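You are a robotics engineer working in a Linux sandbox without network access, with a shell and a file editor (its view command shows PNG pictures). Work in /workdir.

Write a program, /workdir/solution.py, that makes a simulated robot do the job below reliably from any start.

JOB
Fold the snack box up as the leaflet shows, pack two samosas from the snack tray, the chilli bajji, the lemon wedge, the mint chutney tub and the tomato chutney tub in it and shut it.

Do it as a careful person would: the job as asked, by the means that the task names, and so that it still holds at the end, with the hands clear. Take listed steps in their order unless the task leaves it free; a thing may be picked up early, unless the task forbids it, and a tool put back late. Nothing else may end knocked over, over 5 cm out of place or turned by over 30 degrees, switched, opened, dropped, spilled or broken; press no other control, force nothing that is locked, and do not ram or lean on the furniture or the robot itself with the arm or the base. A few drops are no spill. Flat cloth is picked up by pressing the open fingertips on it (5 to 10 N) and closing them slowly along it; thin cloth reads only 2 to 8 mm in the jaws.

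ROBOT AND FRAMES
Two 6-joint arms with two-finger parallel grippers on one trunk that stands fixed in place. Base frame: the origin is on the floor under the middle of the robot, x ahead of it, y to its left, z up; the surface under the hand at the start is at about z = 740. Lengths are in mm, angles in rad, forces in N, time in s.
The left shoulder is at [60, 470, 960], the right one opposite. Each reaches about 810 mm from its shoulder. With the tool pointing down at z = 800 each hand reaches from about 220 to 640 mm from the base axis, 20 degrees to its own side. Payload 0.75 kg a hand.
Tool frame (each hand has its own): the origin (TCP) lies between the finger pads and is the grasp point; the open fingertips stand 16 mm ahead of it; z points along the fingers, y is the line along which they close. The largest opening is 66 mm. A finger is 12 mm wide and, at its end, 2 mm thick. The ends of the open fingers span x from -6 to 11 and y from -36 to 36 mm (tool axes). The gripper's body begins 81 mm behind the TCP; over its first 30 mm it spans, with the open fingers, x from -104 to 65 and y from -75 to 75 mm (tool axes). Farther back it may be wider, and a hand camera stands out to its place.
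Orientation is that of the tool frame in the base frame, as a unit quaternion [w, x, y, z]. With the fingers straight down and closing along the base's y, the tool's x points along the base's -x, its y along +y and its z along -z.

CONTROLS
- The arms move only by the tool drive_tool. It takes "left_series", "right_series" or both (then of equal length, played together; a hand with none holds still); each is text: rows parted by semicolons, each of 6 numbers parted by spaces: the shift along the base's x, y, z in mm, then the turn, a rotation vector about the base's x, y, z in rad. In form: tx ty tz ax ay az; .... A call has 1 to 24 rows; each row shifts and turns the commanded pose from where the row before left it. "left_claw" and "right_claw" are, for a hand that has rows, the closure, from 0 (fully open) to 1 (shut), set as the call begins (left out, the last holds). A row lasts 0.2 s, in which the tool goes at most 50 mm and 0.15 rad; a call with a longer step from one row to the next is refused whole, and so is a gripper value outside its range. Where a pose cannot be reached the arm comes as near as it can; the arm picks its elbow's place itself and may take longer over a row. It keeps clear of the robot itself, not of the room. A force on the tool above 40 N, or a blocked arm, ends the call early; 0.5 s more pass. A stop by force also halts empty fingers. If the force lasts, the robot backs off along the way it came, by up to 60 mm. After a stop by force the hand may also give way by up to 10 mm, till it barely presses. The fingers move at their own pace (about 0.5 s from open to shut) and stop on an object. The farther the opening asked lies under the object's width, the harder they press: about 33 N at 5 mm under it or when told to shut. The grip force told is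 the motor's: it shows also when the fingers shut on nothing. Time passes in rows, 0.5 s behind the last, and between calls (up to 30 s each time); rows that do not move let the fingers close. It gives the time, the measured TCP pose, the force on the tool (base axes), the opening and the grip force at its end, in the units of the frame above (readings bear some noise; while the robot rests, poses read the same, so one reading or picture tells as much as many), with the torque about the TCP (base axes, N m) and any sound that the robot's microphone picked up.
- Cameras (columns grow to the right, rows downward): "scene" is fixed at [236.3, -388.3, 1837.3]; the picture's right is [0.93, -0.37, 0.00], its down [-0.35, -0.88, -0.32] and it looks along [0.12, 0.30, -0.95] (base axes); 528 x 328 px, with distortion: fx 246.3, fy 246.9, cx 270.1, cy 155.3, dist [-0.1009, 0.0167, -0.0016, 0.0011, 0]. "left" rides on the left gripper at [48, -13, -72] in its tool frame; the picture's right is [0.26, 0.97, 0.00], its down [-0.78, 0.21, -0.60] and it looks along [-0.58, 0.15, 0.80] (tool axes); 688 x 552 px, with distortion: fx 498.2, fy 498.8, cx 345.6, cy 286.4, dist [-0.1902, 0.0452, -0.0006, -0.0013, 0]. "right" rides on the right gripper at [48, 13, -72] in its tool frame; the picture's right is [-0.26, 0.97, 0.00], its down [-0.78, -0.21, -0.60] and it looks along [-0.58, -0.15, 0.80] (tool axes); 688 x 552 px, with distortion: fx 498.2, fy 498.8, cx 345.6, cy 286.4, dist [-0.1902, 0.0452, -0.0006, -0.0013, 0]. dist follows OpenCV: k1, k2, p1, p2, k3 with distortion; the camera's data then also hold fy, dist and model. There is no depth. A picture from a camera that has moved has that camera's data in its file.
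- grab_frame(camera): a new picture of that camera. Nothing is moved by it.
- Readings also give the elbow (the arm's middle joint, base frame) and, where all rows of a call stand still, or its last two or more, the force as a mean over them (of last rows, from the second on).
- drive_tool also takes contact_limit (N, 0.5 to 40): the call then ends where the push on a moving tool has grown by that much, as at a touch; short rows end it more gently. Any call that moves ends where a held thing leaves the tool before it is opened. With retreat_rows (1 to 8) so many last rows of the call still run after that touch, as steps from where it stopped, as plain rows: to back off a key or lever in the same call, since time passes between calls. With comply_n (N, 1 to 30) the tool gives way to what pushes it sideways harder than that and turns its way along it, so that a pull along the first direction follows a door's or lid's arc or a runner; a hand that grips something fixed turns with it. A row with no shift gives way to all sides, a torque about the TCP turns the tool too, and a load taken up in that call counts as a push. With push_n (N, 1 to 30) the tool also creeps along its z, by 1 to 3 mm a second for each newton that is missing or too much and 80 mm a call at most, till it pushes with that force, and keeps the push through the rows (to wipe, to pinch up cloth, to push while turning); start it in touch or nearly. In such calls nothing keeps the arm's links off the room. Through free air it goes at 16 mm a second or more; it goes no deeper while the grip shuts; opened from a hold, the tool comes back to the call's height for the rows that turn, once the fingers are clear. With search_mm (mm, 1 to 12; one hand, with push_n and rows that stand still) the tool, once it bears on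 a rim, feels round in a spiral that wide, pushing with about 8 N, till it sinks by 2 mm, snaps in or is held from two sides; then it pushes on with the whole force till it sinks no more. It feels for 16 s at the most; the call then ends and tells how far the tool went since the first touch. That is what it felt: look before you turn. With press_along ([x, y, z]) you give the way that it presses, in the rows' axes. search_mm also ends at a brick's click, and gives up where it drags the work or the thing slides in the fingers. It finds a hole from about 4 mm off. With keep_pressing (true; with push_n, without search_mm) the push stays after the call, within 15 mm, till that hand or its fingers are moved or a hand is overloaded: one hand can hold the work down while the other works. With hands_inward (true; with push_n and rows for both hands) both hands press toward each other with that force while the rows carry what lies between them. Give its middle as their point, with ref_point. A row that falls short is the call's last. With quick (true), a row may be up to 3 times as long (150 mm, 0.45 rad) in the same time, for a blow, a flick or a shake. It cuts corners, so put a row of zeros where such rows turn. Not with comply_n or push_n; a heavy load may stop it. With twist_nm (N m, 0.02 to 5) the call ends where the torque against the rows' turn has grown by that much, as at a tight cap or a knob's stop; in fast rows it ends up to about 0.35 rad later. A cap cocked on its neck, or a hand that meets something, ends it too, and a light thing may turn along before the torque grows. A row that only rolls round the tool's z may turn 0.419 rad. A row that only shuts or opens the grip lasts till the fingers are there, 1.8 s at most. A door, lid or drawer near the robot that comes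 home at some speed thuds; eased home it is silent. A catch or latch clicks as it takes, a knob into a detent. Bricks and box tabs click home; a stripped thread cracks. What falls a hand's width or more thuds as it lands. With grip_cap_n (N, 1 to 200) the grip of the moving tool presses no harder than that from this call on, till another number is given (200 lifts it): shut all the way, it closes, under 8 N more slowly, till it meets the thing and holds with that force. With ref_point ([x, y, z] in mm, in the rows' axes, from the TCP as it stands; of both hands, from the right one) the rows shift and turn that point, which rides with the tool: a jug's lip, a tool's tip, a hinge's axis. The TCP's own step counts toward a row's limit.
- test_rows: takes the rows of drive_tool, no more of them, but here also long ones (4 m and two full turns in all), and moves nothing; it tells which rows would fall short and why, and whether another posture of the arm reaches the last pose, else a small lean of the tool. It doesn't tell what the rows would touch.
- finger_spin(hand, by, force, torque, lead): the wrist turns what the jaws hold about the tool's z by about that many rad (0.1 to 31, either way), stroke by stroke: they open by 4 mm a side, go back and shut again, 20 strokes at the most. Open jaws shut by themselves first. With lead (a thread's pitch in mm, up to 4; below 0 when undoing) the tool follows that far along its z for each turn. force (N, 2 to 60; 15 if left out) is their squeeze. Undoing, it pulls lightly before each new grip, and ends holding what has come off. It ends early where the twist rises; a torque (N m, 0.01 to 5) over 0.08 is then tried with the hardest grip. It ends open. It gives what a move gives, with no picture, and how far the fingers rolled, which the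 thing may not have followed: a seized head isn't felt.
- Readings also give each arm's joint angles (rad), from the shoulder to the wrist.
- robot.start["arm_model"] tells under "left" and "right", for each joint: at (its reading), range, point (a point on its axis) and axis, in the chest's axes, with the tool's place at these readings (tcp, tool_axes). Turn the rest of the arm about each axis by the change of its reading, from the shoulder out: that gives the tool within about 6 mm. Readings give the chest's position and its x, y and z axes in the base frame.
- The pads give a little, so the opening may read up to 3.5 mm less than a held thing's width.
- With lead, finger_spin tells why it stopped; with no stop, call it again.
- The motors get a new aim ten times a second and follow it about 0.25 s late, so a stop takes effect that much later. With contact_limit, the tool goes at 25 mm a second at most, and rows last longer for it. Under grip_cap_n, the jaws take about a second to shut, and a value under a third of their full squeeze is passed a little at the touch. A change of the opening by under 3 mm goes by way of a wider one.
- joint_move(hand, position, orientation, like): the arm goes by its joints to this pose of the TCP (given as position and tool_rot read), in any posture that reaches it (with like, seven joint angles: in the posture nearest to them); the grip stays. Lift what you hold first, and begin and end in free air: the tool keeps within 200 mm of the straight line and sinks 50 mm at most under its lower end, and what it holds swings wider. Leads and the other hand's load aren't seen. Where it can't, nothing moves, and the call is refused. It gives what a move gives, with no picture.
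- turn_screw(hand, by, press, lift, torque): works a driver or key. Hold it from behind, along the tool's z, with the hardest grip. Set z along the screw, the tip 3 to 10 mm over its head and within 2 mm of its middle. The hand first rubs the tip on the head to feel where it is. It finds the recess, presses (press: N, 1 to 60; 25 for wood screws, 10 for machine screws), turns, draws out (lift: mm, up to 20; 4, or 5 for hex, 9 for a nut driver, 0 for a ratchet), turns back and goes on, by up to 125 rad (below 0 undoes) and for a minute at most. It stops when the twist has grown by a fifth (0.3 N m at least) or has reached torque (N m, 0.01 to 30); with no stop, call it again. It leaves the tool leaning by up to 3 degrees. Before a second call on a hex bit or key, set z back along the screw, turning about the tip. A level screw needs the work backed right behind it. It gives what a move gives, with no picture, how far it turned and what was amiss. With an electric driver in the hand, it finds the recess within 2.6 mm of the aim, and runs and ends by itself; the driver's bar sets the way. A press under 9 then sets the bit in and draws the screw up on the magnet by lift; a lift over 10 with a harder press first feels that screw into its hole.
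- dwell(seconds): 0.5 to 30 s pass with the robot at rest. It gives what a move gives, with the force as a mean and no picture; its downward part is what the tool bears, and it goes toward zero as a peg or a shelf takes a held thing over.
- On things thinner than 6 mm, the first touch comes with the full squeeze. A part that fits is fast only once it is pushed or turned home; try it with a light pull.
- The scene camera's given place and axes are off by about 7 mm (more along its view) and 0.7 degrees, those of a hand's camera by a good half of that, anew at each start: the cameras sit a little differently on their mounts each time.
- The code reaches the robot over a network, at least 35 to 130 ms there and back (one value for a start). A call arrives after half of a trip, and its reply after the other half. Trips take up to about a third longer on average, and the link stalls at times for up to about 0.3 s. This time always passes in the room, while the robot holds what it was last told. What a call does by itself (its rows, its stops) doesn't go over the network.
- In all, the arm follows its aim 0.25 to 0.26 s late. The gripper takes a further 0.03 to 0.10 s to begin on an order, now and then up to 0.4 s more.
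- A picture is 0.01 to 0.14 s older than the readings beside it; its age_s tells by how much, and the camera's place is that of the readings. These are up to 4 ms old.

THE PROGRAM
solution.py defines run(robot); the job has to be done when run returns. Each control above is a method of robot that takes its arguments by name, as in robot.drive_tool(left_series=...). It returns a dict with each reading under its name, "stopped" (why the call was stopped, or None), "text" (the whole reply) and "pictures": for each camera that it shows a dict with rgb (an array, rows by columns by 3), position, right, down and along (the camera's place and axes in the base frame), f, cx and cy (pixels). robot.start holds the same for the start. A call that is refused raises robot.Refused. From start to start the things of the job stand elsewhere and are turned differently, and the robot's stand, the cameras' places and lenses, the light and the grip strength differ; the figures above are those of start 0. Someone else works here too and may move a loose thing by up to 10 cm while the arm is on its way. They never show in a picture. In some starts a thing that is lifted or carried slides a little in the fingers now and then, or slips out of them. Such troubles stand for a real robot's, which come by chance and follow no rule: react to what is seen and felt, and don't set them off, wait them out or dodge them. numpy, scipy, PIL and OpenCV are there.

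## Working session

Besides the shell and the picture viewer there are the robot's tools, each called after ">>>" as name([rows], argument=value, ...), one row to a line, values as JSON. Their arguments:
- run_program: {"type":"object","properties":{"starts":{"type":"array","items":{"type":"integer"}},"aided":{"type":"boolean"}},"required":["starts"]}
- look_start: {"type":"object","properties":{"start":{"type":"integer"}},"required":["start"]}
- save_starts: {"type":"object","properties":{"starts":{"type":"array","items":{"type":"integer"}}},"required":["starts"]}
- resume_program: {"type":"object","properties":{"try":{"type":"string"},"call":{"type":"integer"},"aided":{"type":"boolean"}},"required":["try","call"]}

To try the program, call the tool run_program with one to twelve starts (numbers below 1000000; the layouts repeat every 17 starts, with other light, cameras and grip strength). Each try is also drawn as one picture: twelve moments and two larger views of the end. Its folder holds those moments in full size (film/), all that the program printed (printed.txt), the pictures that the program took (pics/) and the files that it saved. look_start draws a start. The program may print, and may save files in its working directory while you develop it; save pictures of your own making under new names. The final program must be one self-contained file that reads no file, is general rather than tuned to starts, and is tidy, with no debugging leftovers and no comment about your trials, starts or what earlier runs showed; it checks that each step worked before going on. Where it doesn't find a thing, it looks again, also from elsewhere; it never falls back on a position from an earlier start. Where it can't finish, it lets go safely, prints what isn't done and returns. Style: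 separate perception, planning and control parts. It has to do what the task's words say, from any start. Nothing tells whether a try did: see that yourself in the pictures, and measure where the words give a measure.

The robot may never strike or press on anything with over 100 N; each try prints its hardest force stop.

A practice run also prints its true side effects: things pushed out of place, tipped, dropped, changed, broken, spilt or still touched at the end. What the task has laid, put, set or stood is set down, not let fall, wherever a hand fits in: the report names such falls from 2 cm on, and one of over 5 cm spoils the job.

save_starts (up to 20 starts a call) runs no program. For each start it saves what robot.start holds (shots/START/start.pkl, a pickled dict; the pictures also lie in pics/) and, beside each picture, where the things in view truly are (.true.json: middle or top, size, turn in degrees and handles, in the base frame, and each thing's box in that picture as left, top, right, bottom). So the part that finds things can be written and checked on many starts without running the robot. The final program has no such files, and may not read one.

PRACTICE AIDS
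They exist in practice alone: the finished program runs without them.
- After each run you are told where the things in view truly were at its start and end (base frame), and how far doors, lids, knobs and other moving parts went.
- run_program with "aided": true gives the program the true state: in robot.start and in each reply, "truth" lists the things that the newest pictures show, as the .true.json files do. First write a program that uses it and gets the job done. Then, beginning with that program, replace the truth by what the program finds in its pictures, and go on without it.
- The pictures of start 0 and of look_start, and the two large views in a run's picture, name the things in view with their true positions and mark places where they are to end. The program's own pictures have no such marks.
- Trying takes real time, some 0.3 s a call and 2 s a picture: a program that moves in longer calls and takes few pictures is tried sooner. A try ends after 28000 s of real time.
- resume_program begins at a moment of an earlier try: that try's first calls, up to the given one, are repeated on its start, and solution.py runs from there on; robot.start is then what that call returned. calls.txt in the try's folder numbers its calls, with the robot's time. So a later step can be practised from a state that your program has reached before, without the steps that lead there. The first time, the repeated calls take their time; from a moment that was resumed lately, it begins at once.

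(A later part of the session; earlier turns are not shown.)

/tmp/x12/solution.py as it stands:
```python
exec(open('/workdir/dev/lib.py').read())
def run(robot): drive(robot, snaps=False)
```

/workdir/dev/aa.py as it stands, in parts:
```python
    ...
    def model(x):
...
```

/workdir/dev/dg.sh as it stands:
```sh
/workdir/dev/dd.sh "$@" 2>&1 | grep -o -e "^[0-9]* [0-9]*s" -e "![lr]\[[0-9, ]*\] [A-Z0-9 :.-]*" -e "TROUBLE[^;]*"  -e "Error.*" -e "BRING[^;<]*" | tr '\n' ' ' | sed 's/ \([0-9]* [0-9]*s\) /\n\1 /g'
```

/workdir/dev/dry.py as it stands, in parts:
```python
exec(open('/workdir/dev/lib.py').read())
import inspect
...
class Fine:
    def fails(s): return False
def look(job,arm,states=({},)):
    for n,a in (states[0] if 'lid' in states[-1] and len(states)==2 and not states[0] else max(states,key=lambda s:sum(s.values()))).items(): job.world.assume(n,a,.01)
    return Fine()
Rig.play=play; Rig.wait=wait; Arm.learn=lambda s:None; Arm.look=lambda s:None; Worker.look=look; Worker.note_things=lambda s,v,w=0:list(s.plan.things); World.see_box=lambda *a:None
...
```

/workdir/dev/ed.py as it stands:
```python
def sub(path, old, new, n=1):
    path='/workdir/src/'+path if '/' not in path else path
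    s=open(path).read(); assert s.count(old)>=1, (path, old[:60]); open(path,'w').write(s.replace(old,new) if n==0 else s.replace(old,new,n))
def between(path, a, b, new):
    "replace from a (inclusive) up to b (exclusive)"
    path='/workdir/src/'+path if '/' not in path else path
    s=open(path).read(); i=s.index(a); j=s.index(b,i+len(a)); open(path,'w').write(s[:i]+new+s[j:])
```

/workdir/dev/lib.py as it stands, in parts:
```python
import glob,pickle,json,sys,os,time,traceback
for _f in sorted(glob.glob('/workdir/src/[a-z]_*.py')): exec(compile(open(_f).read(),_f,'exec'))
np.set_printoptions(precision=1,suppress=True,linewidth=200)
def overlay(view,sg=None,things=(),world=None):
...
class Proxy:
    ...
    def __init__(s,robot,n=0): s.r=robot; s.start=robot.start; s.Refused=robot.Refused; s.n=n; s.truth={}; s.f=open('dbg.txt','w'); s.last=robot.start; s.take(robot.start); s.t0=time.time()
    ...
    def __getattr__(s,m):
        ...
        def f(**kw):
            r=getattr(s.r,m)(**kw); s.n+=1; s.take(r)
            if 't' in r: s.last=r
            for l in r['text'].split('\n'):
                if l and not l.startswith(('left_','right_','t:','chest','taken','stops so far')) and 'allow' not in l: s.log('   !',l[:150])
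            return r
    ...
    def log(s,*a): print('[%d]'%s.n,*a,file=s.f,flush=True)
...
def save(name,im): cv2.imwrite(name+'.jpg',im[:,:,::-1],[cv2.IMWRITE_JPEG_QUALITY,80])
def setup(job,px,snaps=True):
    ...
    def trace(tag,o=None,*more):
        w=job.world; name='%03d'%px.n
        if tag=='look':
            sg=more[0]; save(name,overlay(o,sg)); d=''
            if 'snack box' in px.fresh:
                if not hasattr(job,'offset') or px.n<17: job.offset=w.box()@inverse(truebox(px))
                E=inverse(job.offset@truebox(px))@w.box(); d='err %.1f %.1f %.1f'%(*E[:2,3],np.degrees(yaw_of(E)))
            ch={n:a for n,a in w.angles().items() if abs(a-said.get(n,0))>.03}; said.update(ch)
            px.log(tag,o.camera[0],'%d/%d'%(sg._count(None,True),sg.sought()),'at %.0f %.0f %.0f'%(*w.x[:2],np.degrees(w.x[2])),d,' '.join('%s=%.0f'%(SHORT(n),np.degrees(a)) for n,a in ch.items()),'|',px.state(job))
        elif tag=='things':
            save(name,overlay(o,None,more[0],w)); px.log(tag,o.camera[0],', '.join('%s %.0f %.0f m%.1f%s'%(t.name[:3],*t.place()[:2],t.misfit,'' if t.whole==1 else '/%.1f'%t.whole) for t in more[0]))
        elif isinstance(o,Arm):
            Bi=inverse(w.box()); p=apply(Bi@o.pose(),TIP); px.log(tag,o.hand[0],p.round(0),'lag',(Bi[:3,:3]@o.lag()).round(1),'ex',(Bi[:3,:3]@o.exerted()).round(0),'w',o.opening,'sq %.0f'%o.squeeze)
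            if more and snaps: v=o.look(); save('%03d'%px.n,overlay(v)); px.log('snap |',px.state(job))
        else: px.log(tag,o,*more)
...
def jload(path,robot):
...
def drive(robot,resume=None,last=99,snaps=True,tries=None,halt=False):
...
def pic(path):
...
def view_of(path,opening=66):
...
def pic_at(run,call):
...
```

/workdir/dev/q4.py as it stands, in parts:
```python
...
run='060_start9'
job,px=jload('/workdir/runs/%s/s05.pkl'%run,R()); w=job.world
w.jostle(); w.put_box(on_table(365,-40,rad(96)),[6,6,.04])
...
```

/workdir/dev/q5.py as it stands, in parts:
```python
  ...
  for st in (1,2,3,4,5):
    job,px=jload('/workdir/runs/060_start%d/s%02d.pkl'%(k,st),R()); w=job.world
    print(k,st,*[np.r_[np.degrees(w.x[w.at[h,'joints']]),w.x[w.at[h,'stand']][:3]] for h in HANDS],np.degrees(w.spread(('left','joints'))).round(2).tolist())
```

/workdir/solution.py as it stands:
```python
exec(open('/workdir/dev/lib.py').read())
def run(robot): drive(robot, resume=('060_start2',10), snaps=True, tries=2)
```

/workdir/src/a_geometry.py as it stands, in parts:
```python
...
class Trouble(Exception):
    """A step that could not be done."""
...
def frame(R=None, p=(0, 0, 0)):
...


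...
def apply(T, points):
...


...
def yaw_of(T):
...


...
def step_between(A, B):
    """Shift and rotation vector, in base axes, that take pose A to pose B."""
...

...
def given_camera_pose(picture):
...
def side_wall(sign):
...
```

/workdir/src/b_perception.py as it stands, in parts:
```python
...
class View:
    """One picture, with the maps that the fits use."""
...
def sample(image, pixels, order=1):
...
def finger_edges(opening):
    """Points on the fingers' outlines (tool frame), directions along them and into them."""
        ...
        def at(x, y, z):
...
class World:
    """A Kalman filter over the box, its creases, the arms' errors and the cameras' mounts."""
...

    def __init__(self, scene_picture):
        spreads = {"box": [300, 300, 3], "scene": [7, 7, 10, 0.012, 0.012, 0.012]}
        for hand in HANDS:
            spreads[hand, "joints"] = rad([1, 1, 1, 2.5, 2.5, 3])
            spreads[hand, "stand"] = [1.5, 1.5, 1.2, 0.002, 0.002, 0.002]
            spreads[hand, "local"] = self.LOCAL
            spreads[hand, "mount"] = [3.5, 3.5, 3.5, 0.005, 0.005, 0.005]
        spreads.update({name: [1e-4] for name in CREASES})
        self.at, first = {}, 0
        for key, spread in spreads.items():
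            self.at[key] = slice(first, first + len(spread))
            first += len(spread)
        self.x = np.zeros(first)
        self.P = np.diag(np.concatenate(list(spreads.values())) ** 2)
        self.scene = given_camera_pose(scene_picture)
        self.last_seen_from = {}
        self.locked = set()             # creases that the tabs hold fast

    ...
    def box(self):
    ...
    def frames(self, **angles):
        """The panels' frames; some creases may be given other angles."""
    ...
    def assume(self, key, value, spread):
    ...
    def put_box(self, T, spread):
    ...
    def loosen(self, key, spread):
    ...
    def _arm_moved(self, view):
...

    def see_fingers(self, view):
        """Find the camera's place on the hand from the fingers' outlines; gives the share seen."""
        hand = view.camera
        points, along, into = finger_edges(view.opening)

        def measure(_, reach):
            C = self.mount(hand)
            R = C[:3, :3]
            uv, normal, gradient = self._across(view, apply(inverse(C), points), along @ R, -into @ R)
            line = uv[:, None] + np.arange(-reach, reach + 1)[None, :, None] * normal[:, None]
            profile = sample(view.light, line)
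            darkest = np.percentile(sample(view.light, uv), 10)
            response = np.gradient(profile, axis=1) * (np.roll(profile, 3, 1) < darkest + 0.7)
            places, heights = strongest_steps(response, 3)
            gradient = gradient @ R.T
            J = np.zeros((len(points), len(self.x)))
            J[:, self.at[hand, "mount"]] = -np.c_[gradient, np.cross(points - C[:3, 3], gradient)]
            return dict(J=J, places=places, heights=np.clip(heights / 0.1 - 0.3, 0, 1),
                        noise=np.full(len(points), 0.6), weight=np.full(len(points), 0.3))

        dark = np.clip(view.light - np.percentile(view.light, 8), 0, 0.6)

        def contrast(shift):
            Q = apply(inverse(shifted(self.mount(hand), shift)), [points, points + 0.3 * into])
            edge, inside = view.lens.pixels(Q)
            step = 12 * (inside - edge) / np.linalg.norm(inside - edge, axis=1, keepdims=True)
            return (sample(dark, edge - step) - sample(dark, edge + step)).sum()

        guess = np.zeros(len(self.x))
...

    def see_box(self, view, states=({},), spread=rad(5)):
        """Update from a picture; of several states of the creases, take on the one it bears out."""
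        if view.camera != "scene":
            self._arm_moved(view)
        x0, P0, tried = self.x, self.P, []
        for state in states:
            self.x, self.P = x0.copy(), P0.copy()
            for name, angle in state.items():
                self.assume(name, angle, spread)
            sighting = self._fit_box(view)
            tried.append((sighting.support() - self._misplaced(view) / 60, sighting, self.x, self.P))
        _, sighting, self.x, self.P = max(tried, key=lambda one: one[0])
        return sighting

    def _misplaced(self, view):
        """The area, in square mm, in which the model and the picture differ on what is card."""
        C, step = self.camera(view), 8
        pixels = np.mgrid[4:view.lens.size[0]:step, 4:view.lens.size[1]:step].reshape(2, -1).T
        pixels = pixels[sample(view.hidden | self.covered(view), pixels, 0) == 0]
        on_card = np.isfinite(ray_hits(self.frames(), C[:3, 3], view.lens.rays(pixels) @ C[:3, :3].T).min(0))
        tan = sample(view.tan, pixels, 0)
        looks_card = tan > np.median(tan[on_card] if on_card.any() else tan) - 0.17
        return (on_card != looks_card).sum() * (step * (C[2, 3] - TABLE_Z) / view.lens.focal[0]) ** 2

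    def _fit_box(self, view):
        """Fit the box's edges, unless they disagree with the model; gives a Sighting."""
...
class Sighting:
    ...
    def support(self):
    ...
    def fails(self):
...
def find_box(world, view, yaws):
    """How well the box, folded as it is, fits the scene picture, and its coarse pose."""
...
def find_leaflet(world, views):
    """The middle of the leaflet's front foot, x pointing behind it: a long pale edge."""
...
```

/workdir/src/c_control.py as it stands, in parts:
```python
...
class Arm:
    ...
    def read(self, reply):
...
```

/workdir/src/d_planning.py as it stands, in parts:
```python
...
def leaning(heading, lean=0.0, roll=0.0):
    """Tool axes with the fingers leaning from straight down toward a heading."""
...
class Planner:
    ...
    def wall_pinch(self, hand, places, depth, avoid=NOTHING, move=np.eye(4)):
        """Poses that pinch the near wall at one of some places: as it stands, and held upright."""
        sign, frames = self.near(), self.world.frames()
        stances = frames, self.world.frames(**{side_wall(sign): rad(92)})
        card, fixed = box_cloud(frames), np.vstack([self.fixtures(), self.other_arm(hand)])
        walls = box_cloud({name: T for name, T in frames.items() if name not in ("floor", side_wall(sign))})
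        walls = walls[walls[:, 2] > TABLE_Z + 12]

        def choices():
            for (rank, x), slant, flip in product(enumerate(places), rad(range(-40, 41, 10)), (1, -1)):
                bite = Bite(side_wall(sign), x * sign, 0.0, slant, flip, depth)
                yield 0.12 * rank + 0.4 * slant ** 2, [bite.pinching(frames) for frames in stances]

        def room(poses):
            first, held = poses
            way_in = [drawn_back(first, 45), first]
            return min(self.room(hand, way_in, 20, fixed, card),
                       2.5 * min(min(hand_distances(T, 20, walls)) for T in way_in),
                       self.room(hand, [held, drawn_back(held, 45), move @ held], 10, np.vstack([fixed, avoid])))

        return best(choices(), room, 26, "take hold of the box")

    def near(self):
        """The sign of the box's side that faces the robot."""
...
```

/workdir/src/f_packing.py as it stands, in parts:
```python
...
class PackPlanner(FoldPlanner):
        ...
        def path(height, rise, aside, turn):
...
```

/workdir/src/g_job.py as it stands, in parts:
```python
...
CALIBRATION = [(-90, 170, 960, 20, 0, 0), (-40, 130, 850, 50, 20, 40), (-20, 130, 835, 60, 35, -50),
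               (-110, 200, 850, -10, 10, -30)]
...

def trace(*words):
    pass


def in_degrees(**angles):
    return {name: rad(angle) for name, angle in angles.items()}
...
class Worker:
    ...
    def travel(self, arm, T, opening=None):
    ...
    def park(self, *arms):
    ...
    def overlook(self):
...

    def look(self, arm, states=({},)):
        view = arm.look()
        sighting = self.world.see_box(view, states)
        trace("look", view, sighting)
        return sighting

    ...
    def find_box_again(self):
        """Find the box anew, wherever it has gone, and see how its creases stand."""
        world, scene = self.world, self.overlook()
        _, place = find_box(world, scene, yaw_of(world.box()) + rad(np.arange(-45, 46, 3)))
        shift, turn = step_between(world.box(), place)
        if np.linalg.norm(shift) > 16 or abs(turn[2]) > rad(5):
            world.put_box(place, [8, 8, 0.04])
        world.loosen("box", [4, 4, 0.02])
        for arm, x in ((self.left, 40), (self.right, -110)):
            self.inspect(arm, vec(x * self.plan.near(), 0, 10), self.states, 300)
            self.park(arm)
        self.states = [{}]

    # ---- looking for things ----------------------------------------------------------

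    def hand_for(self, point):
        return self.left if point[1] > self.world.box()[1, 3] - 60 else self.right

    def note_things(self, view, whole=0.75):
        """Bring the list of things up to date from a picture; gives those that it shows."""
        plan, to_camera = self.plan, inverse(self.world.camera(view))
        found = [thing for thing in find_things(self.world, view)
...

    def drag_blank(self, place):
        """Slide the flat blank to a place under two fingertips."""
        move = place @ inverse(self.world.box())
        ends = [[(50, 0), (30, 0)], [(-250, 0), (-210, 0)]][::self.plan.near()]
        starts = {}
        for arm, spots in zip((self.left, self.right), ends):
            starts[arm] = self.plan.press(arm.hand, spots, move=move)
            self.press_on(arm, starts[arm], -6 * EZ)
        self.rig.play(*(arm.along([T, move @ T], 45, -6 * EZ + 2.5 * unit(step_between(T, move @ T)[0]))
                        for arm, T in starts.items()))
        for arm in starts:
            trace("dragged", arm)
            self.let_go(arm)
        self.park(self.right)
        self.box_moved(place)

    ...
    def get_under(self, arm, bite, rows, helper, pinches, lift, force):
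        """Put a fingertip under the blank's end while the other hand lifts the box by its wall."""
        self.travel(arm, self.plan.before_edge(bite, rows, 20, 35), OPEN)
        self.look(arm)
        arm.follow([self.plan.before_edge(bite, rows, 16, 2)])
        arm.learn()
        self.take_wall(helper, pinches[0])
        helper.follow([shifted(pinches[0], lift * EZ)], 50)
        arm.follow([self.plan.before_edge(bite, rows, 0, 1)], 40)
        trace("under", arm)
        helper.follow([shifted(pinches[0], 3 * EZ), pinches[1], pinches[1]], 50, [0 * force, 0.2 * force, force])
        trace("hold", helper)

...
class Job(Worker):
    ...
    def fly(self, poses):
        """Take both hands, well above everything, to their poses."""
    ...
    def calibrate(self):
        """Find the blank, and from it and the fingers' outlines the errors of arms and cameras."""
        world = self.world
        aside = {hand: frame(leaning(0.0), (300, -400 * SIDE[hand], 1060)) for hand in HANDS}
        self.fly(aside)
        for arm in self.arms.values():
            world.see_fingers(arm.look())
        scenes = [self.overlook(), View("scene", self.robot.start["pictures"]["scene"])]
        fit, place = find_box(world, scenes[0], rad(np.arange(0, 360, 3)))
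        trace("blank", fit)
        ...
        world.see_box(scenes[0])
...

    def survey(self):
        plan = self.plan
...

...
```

View /workdir/v/a.png

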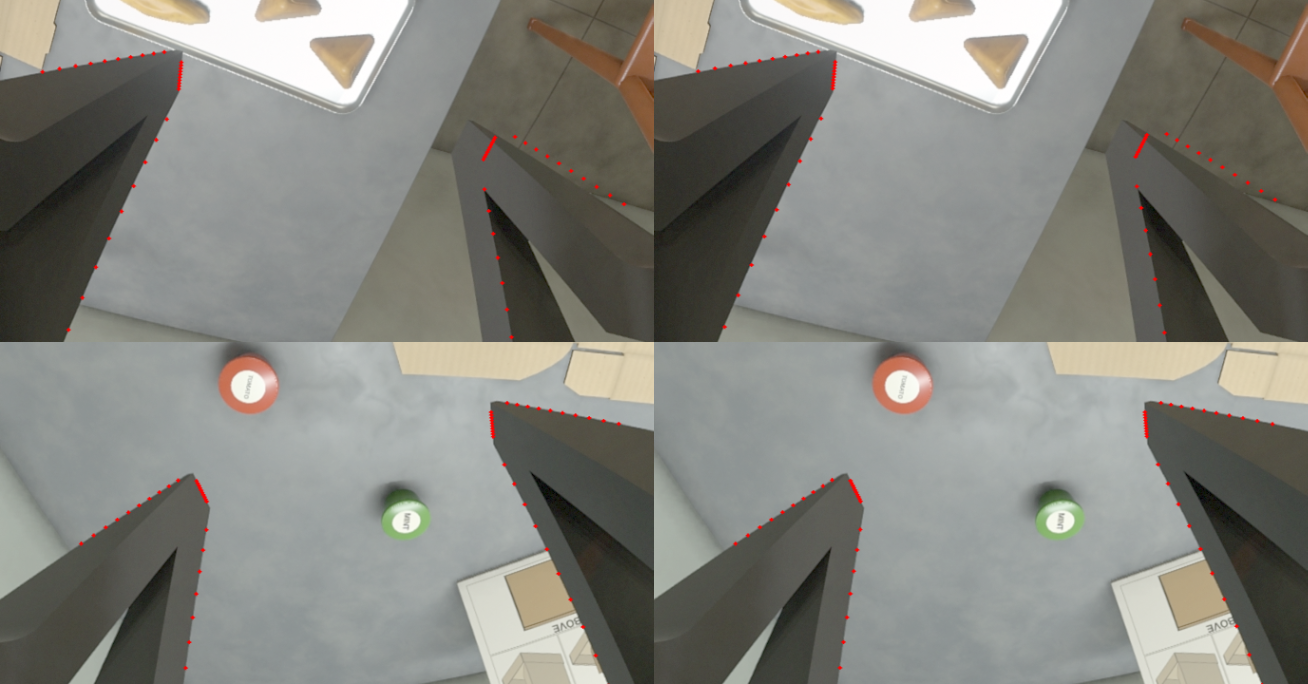

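```bash
cd /workdir; python - <<'E'
import sys; sys.path.insert(0,'/workdir/dev')
from ed import *
sub('b_perception.py','''    def see_fingers(self, view):
        """Find the camera's place on the hand from the fingers' outlines; gives the share seen."""
        hand = view.camera
        points, along, into = finger_edges(view.opening)
''','''    def see_fingers(self, views):
        """Find a camera's place on its hand from the open fingers' outlines; gives the share seen.

        In the mean of several pictures the fingers stay sharp and what lies behind them evens out.
        """
        view, hand, light = views[0], views[0].camera, np.mean([view.light for view in views], 0)
        points, along, into = finger_edges(OPEN)
''')
sub('b_perception.py','''            profile = sample(view.light, line)
            darkest = np.percentile(sample(view.light, uv), 10)''','''            profile = sample(light, line)
            darkest = np.percentile(sample(light, uv), 10)''')
sub('b_perception.py','dark = np.clip(view.light - np.percentile(view.light, 8), 0, 0.6)','dark = np.clip(light - np.percentile(light, 8), 0, 0.6)')
sub('b_perception.py','''    def __init__(self, scene_picture):
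        spreads''','''    def __init__(self, scene_picture):
        self.scene = given_camera_pose(scene_picture)
        self.forget()

    def forget(self):
        spreads''')
sub('b_perception.py','''        self.scene = given_camera_pose(scene_picture)
        self.last_seen_from''','''        self.last_seen_from''')
between('b_perception.py','    def see_box(self, view, states','    def _misplaced','''    def see_box(self, *views, states=({},)):
        """Update from pictures; of several states of the creases, take on the one they bear out.

        Tells whether the pictures agree with the model.
        """
        for view in views:
            if view.camera != "scene":
                self._arm_moved(view)
        x0, P0, tried = self.x, self.P, []
        for state in states:
            self.x, self.P = x0.copy(), P0.copy()
            for name, angle in state.items():
                self.assume(name, angle, rad(5))
            sightings = [self._fit_box(view) for view in views]
            score = sum(one.support() for one in sightings) - sum(map(self._misplaced, views)) / 60
            tried.append((score, sightings, self.x, self.P))
        _, sightings, self.x, self.P = max(tried, key=lambda one: one[0])
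        for view, sighting in zip(views, sightings):  # trace
            trace("look", view, sighting)
        return not any(sighting.fails() for sighting in sightings)

''')
between('g_job.py','    def look(self, arm, states','    # ---- looking for things','''    def view_of(self, arm, point, height):
        """A picture of a point of the box, from the hand's own side."""
        point = apply(self.world.box(), point)
        self.travel(arm, self.plan.view(arm.hand, point, SIDE[arm.hand] * np.pi / 2, height), OPEN)
        return arm.look()

    def inspect(self, arm, point, states=({},), height=240):
        if not self.world.see_box(self.view_of(arm, point, height), states=states):
            raise Trouble("the box does not look as expected")

    def inspect_both_ends(self, states=({},)):
        views = []
        for arm, x in ((self.left, 40), (self.right, -110)):
            views.append(self.view_of(arm, vec(x * self.plan.near(), 0, 10), 290))
            self.park(arm)
        if not self.world.see_box(*views, states=states):
            raise Trouble("the box does not look as expected")

    def find_box_again(self):
        """Find the box anew, wherever it has gone, and see how its creases stand."""
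        world, scene = self.world, self.overlook()
        _, place = find_box(world, scene, yaw_of(world.box()) + rad(np.arange(-45, 46, 3)))
        shift, turn = step_between(world.box(), place)
        if np.linalg.norm(shift) > 16 or abs(turn[2]) > rad(5):
            world.put_box(place, [8, 8, 0.04])
        world.loosen("box", [4, 4, 0.02])
        self.inspect_both_ends(self.states)
        self.states = [{}]

''')
between('g_job.py','        for arm, x in ((self.left, 40), (self.right, -110)):\n            self.inspect(arm, vec(x * self.plan.near(), 0, 10), height=280)','    def drag_blank','        self.inspect_both_ends()\n\n')
sub('g_job.py','self.look(arm)\n','self.world.see_box(arm.look())\n',0)
between('g_job.py','''        world = self.world
        aside = {hand''','    def survey','''        world, views = self.world, []
        world.forget()
        aside = {hand: frame(leaning(0.0), (300, -400 * SIDE[hand], 1060)) for hand in HANDS}
        self.fly(aside)
        scenes = [self.overlook(), View("scene", self.robot.start["pictures"]["scene"])]
        _, place = find_box(world, scenes[0], rad(np.arange(0, 360, 3)))
        world.put_box(place, [8, 8, 0.04])
        world.see_box(scenes[0])
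        self.plan.leaflet = find_leaflet(world, scenes)
        x, y = np.clip(place[:2, 3], (390, -60), (450, 60))
        for dx, dy, z, *angles in CALIBRATION:
            heading, lean, roll = rad(angles)
            self.fly({hand: frame(leaning(s * heading, lean, s * roll), (x + dx, y - s * dy, z))
                      for hand, s in SIDE.items()})
            views += [arm.look() for arm in self.arms.values()]
        self.fly(aside)
        for hand in HANDS:
            share = world.see_fingers([view for view in views if view.camera == hand])  # trace
            trace("fingers", hand, share)
            if share < 0.8:
                raise Trouble("the fingers cannot be made out")
        if sum(not world.see_box(view) for view in views) > 2:
            raise Trouble("the blank cannot be made out")

''')
sub('d_planning.py','''        stances = frames, self.world.frames(**{side_wall(sign): rad(92)})''','''        stances = [self.world.frames(**{side_wall(sign): angle})
                   for angle in (max(self.world.angle(side_wall(sign)), rad(83)), rad(92))]''')
E
grep -n "self.look(\|\.fails()\|see_box" src/g_job.py dev/dry.py
cat > dev/q6.py <<'E'
exec(open('/workdir/dev/lib.py').read())
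class R: start={}; Refused=KeyError
os.chdir('/tmp'); ims=[]
for k in (0,1,2,4,5,6,7,9,10,11,12,13):
    run='060_start%d'%k; job,px=jload('/workdir/runs/%s/s05.pkl'%run,R()); out=[]
    w=World(pic('/workdir/runs/%s/pics/000_scene.png'%run)); vs=[view_of(pic_at(run,c)) for c in (6,7,9,10,12,13,15,16)]
    sc=view_of(pic_at(run,4)); w.put_box(find_box(w,sc,rad(np.arange(0,360,3)))[1],[8,8,.04]); w.see_box(sc)
    for h in HANDS:
        sh=w.see_fingers([v for v in vs if v.camera==h]); m0,m1=w.x[w.at[h,'mount']],job.world.x[w.at[h,'mount']]
        out.append('%s %.2f d%s'%(h[0],sh,m0[:3]-m1[:3]))
    ok=[w.see_box(v) for v in vs]
    print(k,' | '.join(out),sum(ok),*[np.r_[np.degrees(w.x[w.at[h,'joints']])[1:3],w.x[w.at[h,'stand']][2]] for h in HANDS])
E
python dev/q6.py
```

```text
src/g_job.py:79:        if not self.world.see_box(self.view_of(arm, point, height), states=states):
src/g_job.py:87:        if not self.world.see_box(*views, states=states):
src/g_job.py:273:        self.world.see_box(view)
src/g_job.py:332:        self.world.see_box(arm.look())
src/g_job.py:394:        world.see_box(scenes[0])
src/g_job.py:408:        if sum(not world.see_box(view) for view in views) > 2:
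src/g_job.py:436:        self.world.see_box(arm.look())
dev/dry.py:40:Rig.play=play; Rig.wait=wait; Arm.learn=lambda s:None; Arm.look=lambda s:None; Worker.look=look; Worker.note_things=lambda s,v,w=0:list(s.plan.things); World.see_box=lambda *a:None
0 l 1.00 d[ 0.3  0.1 -0.2] | r 1.00 d[-0.4 -0.   0.3] 8 [ 0.1 -0.2 -0.1] [-0.3  0.9  0.1]
1 l 1.00 d[0.  0.1 0. ] | r 1.00 d[0.2 0.1 0.1] 8 [ 0.4 -0.2  0.2] [ 0.4 -0.3  0.1]
2 l 1.00 d[ 0.  -0.1 -0.1] | r 0.95 d[-0.1  0.1 -0.2] 8 [ 0.1 -0.3 -0.2] [-0.7  1.  -0.2]
4 l 1.00 d[0.5 0.1 0.3] | r 1.00 d[0.1 0.1 0.5] 8 [-0.3  0.5 -0.1] [-0.4  0.5  0.2]
5 l 1.00 d[-0.1 -0.3  0.1] | r 1.00 d[-0.   0.2  0.3] 8 [-0.6  0.5  0. ] [-0.2  0.7 -0.4]
6 l 1.00 d[-0.2  0.  -0. ] | r 1.00 d[ 0.2  0.2 -0.6] 8 [-0.4  0.5  0.1] [-0.4  0.7 -0.3]
7 l 1.00 d[-0.  -0.1 -0.1] | r 1.00 d[ 0.1  0.5 -0.1] 8 [-0.1 -0.1 -0.1] [ 0.1 -0.6 -1.2]
9 l 1.00 d[ 4.8  1.5 -9.7] | r 1.00 d[-0.3  0.3  0.1] 8 [-0.2  0.2 -0.2] [-0.2  0.4 -0.1]
10 l 1.00 d[-0.1 -0.1  0. ] | r 1.00 d[0.1 0.2 0.2] 8 [ 0.1 -0.1  0.1] [ 0.6  0.2 -0. ]
11 l 1.00 d[ 0.2 -0.1  0.1] | r 1.00 d[-0.   0.2  0.1] 8 [-0.5  0.8 -0. ] [-0.3  0.3 -0.5]
12 l 1.00 d[ 0.  -0.2  0.1] | r 1.00 d[-0.   0.4 -0.1] 8 [-0.5  0.3 -0.3] [-0.5  0.1 -0.9]
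13 l 1.00 d[ 0.1 -0.1  0.2] | r 1.00 d[ 0.1  0.2 -0.2] 8 [ 0.2 -0.2 -0. ] [0.2 0.1 0. ]
```

```bash
cd /workdir; python - <<'E'
import sys; sys.path.insert(0,'/workdir/dev')
from ed import *
sub('dev/lib.py',"""            sg=more[0]; save(name,overlay(o,sg)); d=''""","""            sg=more[0]; d=''
            while os.path.exists(name+'.jpg'): name+='_'
            save(name,overlay(o,sg))""")
sub('dev/lib.py',"if not hasattr(job,'offset') or px.n<17:","if not hasattr(job,'offset') or px.n<16:")
sub('dev/lib.py',"""            for l in r['text'].split('\\n'):""","""            for h in HANDS:
                if h+'_contact_force' in r and np.linalg.norm(r[h+'_contact_force'])>33: s.log('   force',h,np.round(r[h+'_contact_force']))
            for l in r['text'].split('\\n'):""")
s=open('dev/dry.py').read()
s=s.replace('def look(job,arm,states=({},)):','def look(world,*views,states=({},)):').replace('job.world.assume(n,a,.01)\n    return Fine()','world.assume(n,a,.01)\n    return True').replace('Worker.look=look; ','').replace('World.see_box=lambda *a:None','World.see_box=look')
open('dev/dry.py','w').write(s)
E
cat > dev/build.py <<'E'
"build.py dev [driveargs] | final"
import sys,glob,re
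src=''.join(open(f).read() for f in sorted(glob.glob('/workdir/src/[a-z]_*.py')))
if sys.argv[1]=='dev':
    lib=open('/workdir/dev/lib.py').read().split('\n'); lib=[l for l in lib if 'exec(compile' not in l]
    out=src+'\n\n'+'\n'.join(lib)+'\ndef run(robot): drive(robot, %s)\n'%(sys.argv[2] if len(sys.argv)>2 else 'snaps=False')
else:
    src=src.replace('def trace(*words):\n    pass\n\n\n','')
    out='\n'.join(l for l in src.split('\n') if not l.strip().startswith('trace(') and not l.endswith('# trace'))
    assert 'trace' not in out
compile(out,'s','exec'); open('/workdir/solution.py','w').write(out); print(len(out.split('\n')),'lines')
E
python - <<'E'
import sys; sys.path.insert(0,'/workdir/dev')
from ed import *
sub('g_job.py','''            share = world.see_fingers([view for view in views if view.camera == hand])  # trace
            trace("fingers", hand, share)
            if share < 0.8:''','''            if world.see_fingers([view for view in views if view.camera == hand]) < 0.8:''')
E
python dev/build.py dev; dev/dg.sh 17
```

```text
2942 lines
0 16s BRING [430.  30.] 90  BRING [365.  20.] 90 
1 19s BRING [430.  50.] 90  BRING [365.  30.] 90 
2 23s BRING [430.  20.] 90 
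4 17s BRING [430.  20.] 90 
5 17s BRING [430.  20.] 90 
6 16s BRING [430.  20.] 90 
7 18s BRING [430. -40.] 90  BRING [365. -50.] 90  BRING [380.  20.] 90 
8 14s BRING [380.  20.] 96 
9 19s BRING [430. -20.] 90  BRING [365. -50.] 90  BRING [380.  20.] 90 
10 16s BRING [365.  20.] 84 
11 22s BRING [430.  20.] 90 
12 19s BRING [422.   0.] 90 
13 17s BRING [430.  20.] 90  BRING [380.   0.] 90 
14 17s BRING [430.  10.] 90 
15 16s BRING [430.  20.] 90 
16 16s BRING [422.  60.] 90  BRING [380.  20.] 90  
```

```bash
cd /workdir; tail -3 solution.py; wc -l solution.py; ls runs | tail -3
```

```text
    ps=sorted(p for p in glob.glob(d+'/pics/*.png') if not os.path.basename(p).startswith('000')); return ps[calls[-len(ps):].index(call)]

def run(robot): drive(robot, snaps=False)
2941 solution.py
063_start2
064_start2
065_start2
```

>>> run_program(starts=[25,31,32,33,21,26,18,23,24,27,28,30], aided=true)

```text
start 25: the program ran to its end; ended at 1465 s after 604 calls; force stops 0; side effects: none; picture: runs/066_start25/film.png
truly, at the start (base frame, mm): snack box middle [422.0, 31.0, 741.0], turned 177.0 degrees; samosa middle [569.0, 425.0, 762.0], turned 92.0 degrees; snack box inside top [422.0, 29.0, 743.0], turned 177.0 degrees; samosa middle [505.0, 446.0, 762.0], turned 152.0 degrees; chilli bajji middle [412.0, 405.0, 756.0], turned -178.0 degrees; lemon wedge middle [405.0, 462.0, 755.0], turned -168.0 degrees; mint chutney tub middle [642.0, -427.0, 755.0], turned 151.0 degrees; tomato chutney tub middle [315.0, -388.0, 755.0], turned 179.0 degrees; snack box right back ear middle [295.0, -83.0, 741.0], turned to 0.0 degrees (shut 90.0, open 0.0); snack box right side middle [301.0, 37.0, 741.0], turned to 0.0 degrees (shut 90.0, open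 0.0); snack box back wall middle [415.0, -90.0, 741.0], turned to -0.0 degrees (shut 90.0, open 0.0); snack box right lid wing middle [298.0, -203.0, 741.0], turned to 0.0 degrees (shut 90.0, open 0.0); snack box right front ear middle [308.0, 159.0, 741.0], turned to -0.0 degrees (shut 90.0, open 0.0); snack box lid middle [409.0, -205.0, 741.0], turned to 0.0 degrees (shut 90.0, open 0.0); snack tray middle [476.0, 436.0, 746.0], turned 92.0 degrees; snack box front wall middle [428.0, 151.0, 741.0], turned to -0.0 degrees (shut 90.0, open 0.0)
truly, at the end (base frame, mm): snack tray middle [475.0, 437.0, 746.0], turned 92.0 degrees; snack box right front ear middle [356.0, 145.0, 766.0], turned to 89.6 degrees (shut 90.0, open 0.0); snack box wall top middle [422.0, 132.0, 789.0], turned to 91.5 degrees (shut 90.0, open 0.0); snack box front wall middle [423.0, 136.0, 766.0], turned to 89.4 degrees (shut 90.0, open 0.0); snack box inner wall middle [421.0, 129.0, 766.0], turned to 87.7 degrees (shut 90.0, open 0.0); snack box lid flap middle [420.0, 124.0, 764.0], turned to 85.4 degrees (shut 90.0, open 0.0); snack box right side middle [309.0, 59.0, 766.0], turned to 89.5 degrees (shut 90.0, open 0.0); snack box right lid wing middle [315.0, 54.0, 768.0], turned to 98.6 degrees (shut 90.0, open 0.0); snack box back wall middle [385.0, -55.0, 766.0], turned to 87.5 degrees (shut 90.0, open 0.0); snack box lid middle [402.0, 34.0, 787.0], turned to 94.2 degrees (shut 90.0, open 0.0)
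truly, parts that move: snack box right back ear turns from 90 (shut) to 0 (open) degrees: 0 at the start, -21.2 to 150 on the way, 89.4 at the end; snack box right side turns from 90 (shut) to 0 (open) degrees: 0 at the start, 0 to 143.7 on the way, 89.5 at the end; snack box back wall turns from 90 (shut) to 0 (open) degrees: -0 at the start, -2 to 90.5 on the way, 87.5 at the end; snack box right lid wing turns from 90 (shut) to 0 (open) degrees: 0 at the start, -0.4 to 168.9 on the way, 98.6 at the end; snack box right front ear turns from 90 (shut) to 0 (open) degrees: -0 at the start, -8.9 to 149.7 on the way, 89.6 at the end; snack box lid turns from 90 (shut) to 0 (open) degrees: 0 at the start, -1 to 94.2 on the way, 94.2 at the end; snack box front wall turns from 90 (shut) to 0 (open) degrees: -0 at the start, -0 to 90.6 on the way, 89.4 at the end; snack box lid flap turns from 90 (shut) to 0 (open) degrees: 0 at the start, -22 to 95.6 on the way, 85.4 at the end

start 31: the program ran to its end; ended at 1295 s after 556 calls; force stops 0; side effects: none; picture: runs/066_start31/film.png
truly, at the start (base frame, mm): snack box middle [448.0, -47.0, 741.0], turned 173.0 degrees; samosa middle [583.0, 335.0, 762.0], turned 161.0 degrees; snack box inside top [448.0, -49.0, 743.0], turned 173.0 degrees; samosa middle [650.0, 324.0, 762.0], turned 101.0 degrees; chilli bajji middle [498.0, 280.0, 756.0], turned -169.0 degrees; lemon wedge middle [483.0, 336.0, 755.0], turned -159.0 degrees; mint chutney tub middle [395.0, -500.0, 755.0], turned -27.0 degrees; tomato chutney tub middle [587.0, -502.0, 755.0], turned -36.0 degrees; snack box right back ear middle [313.0, -151.0, 741.0], turned to 0.0 degrees (shut 90.0, open 0.0); snack box right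 side middle [328.0, -32.0, 741.0], turned to 0.0 degrees (shut 90.0, open 0.0); snack box back wall middle [433.0, -167.0, 741.0], turned to -0.0 degrees (shut 90.0, open 0.0); snack box right lid wing middle [307.0, -270.0, 741.0], turned to 0.0 degrees (shut 90.0, open 0.0); snack box right front ear middle [344.0, 90.0, 741.0], turned to -0.0 degrees (shut 90.0, open 0.0); snack box lid middle [418.0, -282.0, 741.0], turned to 0.0 degrees (shut 90.0, open 0.0); snack box front wall middle [464.0, 73.0, 741.0], turned to -0.0 degrees (shut 90.0, open 0.0); snack box wall top middle [467.0, 100.0, 741.0], turned to -0.0 degrees (shut 90.0, open 0.0)
truly, at the end (base frame, mm): snack box middle [397.0, 6.0, 741.0], turned 176.0 degrees; snack box inside top [397.0, 4.0, 743.0], turned 176.0 degrees; snack tray middle [556.0, 323.0, 746.0], turned 100.0 degrees; snack box wall top middle [404.0, 99.0, 790.0], turned to 90.0 degrees (shut 90.0, open 0.0); snack box front wall middle [404.0, 102.0, 766.0], turned to 89.4 degrees (shut 90.0, open 0.0); snack box inner wall middle [404.0, 95.0, 766.0], turned to 89.2 degrees (shut 90.0, open 0.0); snack box lid flap middle [403.0, 91.0, 766.0], turned to 85.8 degrees (shut 90.0, open 0.0); snack box back wall middle [390.0, -92.0, 766.0], turned to 87.5 degrees (shut 90.0, open 0.0)
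truly, parts that move: snack box right back ear turns from 90 (shut) to 0 (open) degrees: 0 at the start, -14.2 to 148.1 on the way, 89.4 at the end; snack box right side turns from 90 (shut) to 0 (open) degrees: 0 at the start, 0 to 141.3 on the way, 89.2 at the end; snack box back wall turns from 90 (shut) to 0 (open) degrees: -0 at the start, -1.3 to 90.5 on the way, 87.5 at the end; snack box right lid wing turns from 90 (shut) to 0 (open) degrees: 0 at the start, 0 to 170.8 on the way, 97.8 at the end; snack box right front ear turns from 90 (shut) to 0 (open) degrees: -0 at the start, -0.5 to 148.9 on the way, 89.6 at the end; snack box lid turns from 90 (shut) to 0 (open) degrees: 0 at the start, -1 to 93.8 on the way, 93.8 at the end; snack box front wall turns from 90 (shut) to 0 (open) degrees: -0 at the start, -0 to 90.6 on the way, 89.4 at the end; snack box wall top turns from 90 (shut) to 0 (open) degrees: -0 at the start, -0 to 98.1 on the way, 90 at the end

start 32: the program ran to its end; ended at 1233 s after 516 calls; force stops 0; side effects: none; picture: runs/066_start32/film.png
truly, at the start (base frame, mm): snack box middle [457.0, 21.0, 741.0], turned 180.0 degrees; samosa middle [492.0, 417.0, 762.0], turned 162.0 degrees; snack box inside top [457.0, 19.0, 743.0], turned 180.0 degrees; samosa middle [559.0, 407.0, 762.0], turned 102.0 degrees; chilli bajji middle [408.0, 360.0, 756.0], turned -168.0 degrees; lemon wedge middle [392.0, 415.0, 755.0], turned -158.0 degrees; mint chutney tub middle [353.0, -388.0, 755.0], turned 40.0 degrees; tomato chutney tub middle [548.0, -442.0, 755.0], turned -22.0 degrees; snack box right back ear middle [335.0, -98.0, 741.0], turned to 0.0 degrees (shut 90.0, open 0.0); snack box right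 side middle [336.0, 22.0, 741.0], turned to 0.0 degrees (shut 90.0, open 0.0); snack box right lid wing middle [344.0, -218.0, 741.0], turned to 0.0 degrees (shut 90.0, open 0.0); snack box right front ear middle [337.0, 144.0, 741.0], turned to -0.0 degrees (shut 90.0, open 0.0); snack box inner wall middle [458.0, 196.0, 741.0], turned to 0.0 degrees (shut 90.0, open 0.0); snack box back wall middle [456.0, -100.0, 741.0], turned to -0.0 degrees (shut 90.0, open 0.0); snack box wall top middle [458.0, 169.0, 741.0], turned to -0.0 degrees (shut 90.0, open 0.0); snack box front wall middle [458.0, 142.0, 741.0], turned to -0.0 degrees (shut 90.0, open 0.0)
truly, at the end (base frame, mm): snack box middle [400.0, 30.0, 741.0], turned -173.0 degrees; snack box inside top [400.0, 28.0, 743.0], turned -173.0 degrees; snack tray middle [464.0, 408.0, 746.0], turned 102.0 degrees; snack box wall top middle [389.0, 123.0, 789.0], turned to 91.1 degrees (shut 90.0, open 0.0); snack box front wall middle [388.0, 126.0, 766.0], turned to 89.4 degrees (shut 90.0, open 0.0); snack box inner wall middle [389.0, 119.0, 766.0], turned to 88.0 degrees (shut 90.0, open 0.0); snack box lid flap middle [390.0, 115.0, 765.0], turned to 85.6 degrees (shut 90.0, open 0.0); snack box back wall middle [411.0, -67.0, 766.0], turned to 87.5 degrees (shut 90.0, open 0.0); snack box lid middle [400.0, 23.0, 787.0], turned to 94.1 degrees (shut 90.0, open 0.0); snack box right side middle [304.0, 19.0, 766.0], turned to 89.5 degrees (shut 90.0, open 0.0)
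truly, parts that move: snack box right back ear turns from 90 (shut) to 0 (open) degrees: 0 at the start, -18.4 to 149.8 on the way, 89.4 at the end; snack box right side turns from 90 (shut) to 0 (open) degrees: 0 at the start, 0 to 142.7 on the way, 89.5 at the end; snack box right lid wing turns from 90 (shut) to 0 (open) degrees: 0 at the start, 0 to 172 on the way, 98.9 at the end; snack box right front ear turns from 90 (shut) to 0 (open) degrees: -0 at the start, -6.6 to 149.3 on the way, 89.6 at the end; snack box inner wall turns from 90 (shut) to 0 (open) degrees: 0 at the start, 0 to 109.7 on the way, 88 at the end; snack box back wall turns from 90 (shut) to 0 (open) degrees: -0 at the start, -1.6 to 89.4 on the way, 87.5 at the end; snack box wall top turns from 90 (shut) to 0 (open) degrees: -0 at the start, -0 to 98 on the way, 91.1 at the end; snack box front wall turns from 90 (shut) to 0 (open) degrees: -0 at the start, -0 to 90.6 on the way, 89.4 at the end

start 33: the program ran to its end; ended at 1314 s after 527 calls; force stops 0; side effects: none; picture: runs/066_start33/film.png
truly, at the start (base frame, mm): snack box middle [375.0, 76.0, 741.0], turned 176.0 degrees; samosa middle [508.0, 491.0, 762.0], turned -150.0 degrees; snack box inside top [375.0, 74.0, 743.0], turned 176.0 degrees; samosa middle [519.0, 424.0, 762.0], turned -90.0 degrees; chilli bajji middle [598.0, 361.0, 756.0], turned -60.0 degrees; lemon wedge middle [551.0, 329.0, 755.0], turned -51.0 degrees; mint chutney tub middle [327.0, -348.0, 755.0], turned -151.0 degrees; snack box back wall middle [366.0, -45.0, 741.0], turned to -0.0 degrees (shut 90.0, open 0.0); snack box right back ear middle [246.0, -35.0, 741.0], turned to 0.0 degrees (shut 90.0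, open 0.0); snack box lid middle [358.0, -160.0, 741.0], turned to 0.0 degrees (shut 90.0, open 0.0); snack box left back ear middle [486.0, -53.0, 741.0], turned to 0.0 degrees (shut 90.0, open 0.0); snack box right lid wing middle [247.0, -155.0, 741.0], turned to 0.0 degrees (shut 90.0, open 0.0); snack box right side middle [255.0, 85.0, 741.0], turned to 0.0 degrees (shut 90.0, open 0.0); snack box left lid wing middle [468.0, -172.0, 741.0], turned to 0.0 degrees (shut 90.0, open 0.0); snack box wall top middle [387.0, 223.0, 741.0], turned to -0.0 degrees (shut 90.0, open 0.0); snack box inner wall middle [389.0, 250.0, 741.0], turned to 0.0 degrees (shut 90.0, open 0.0)
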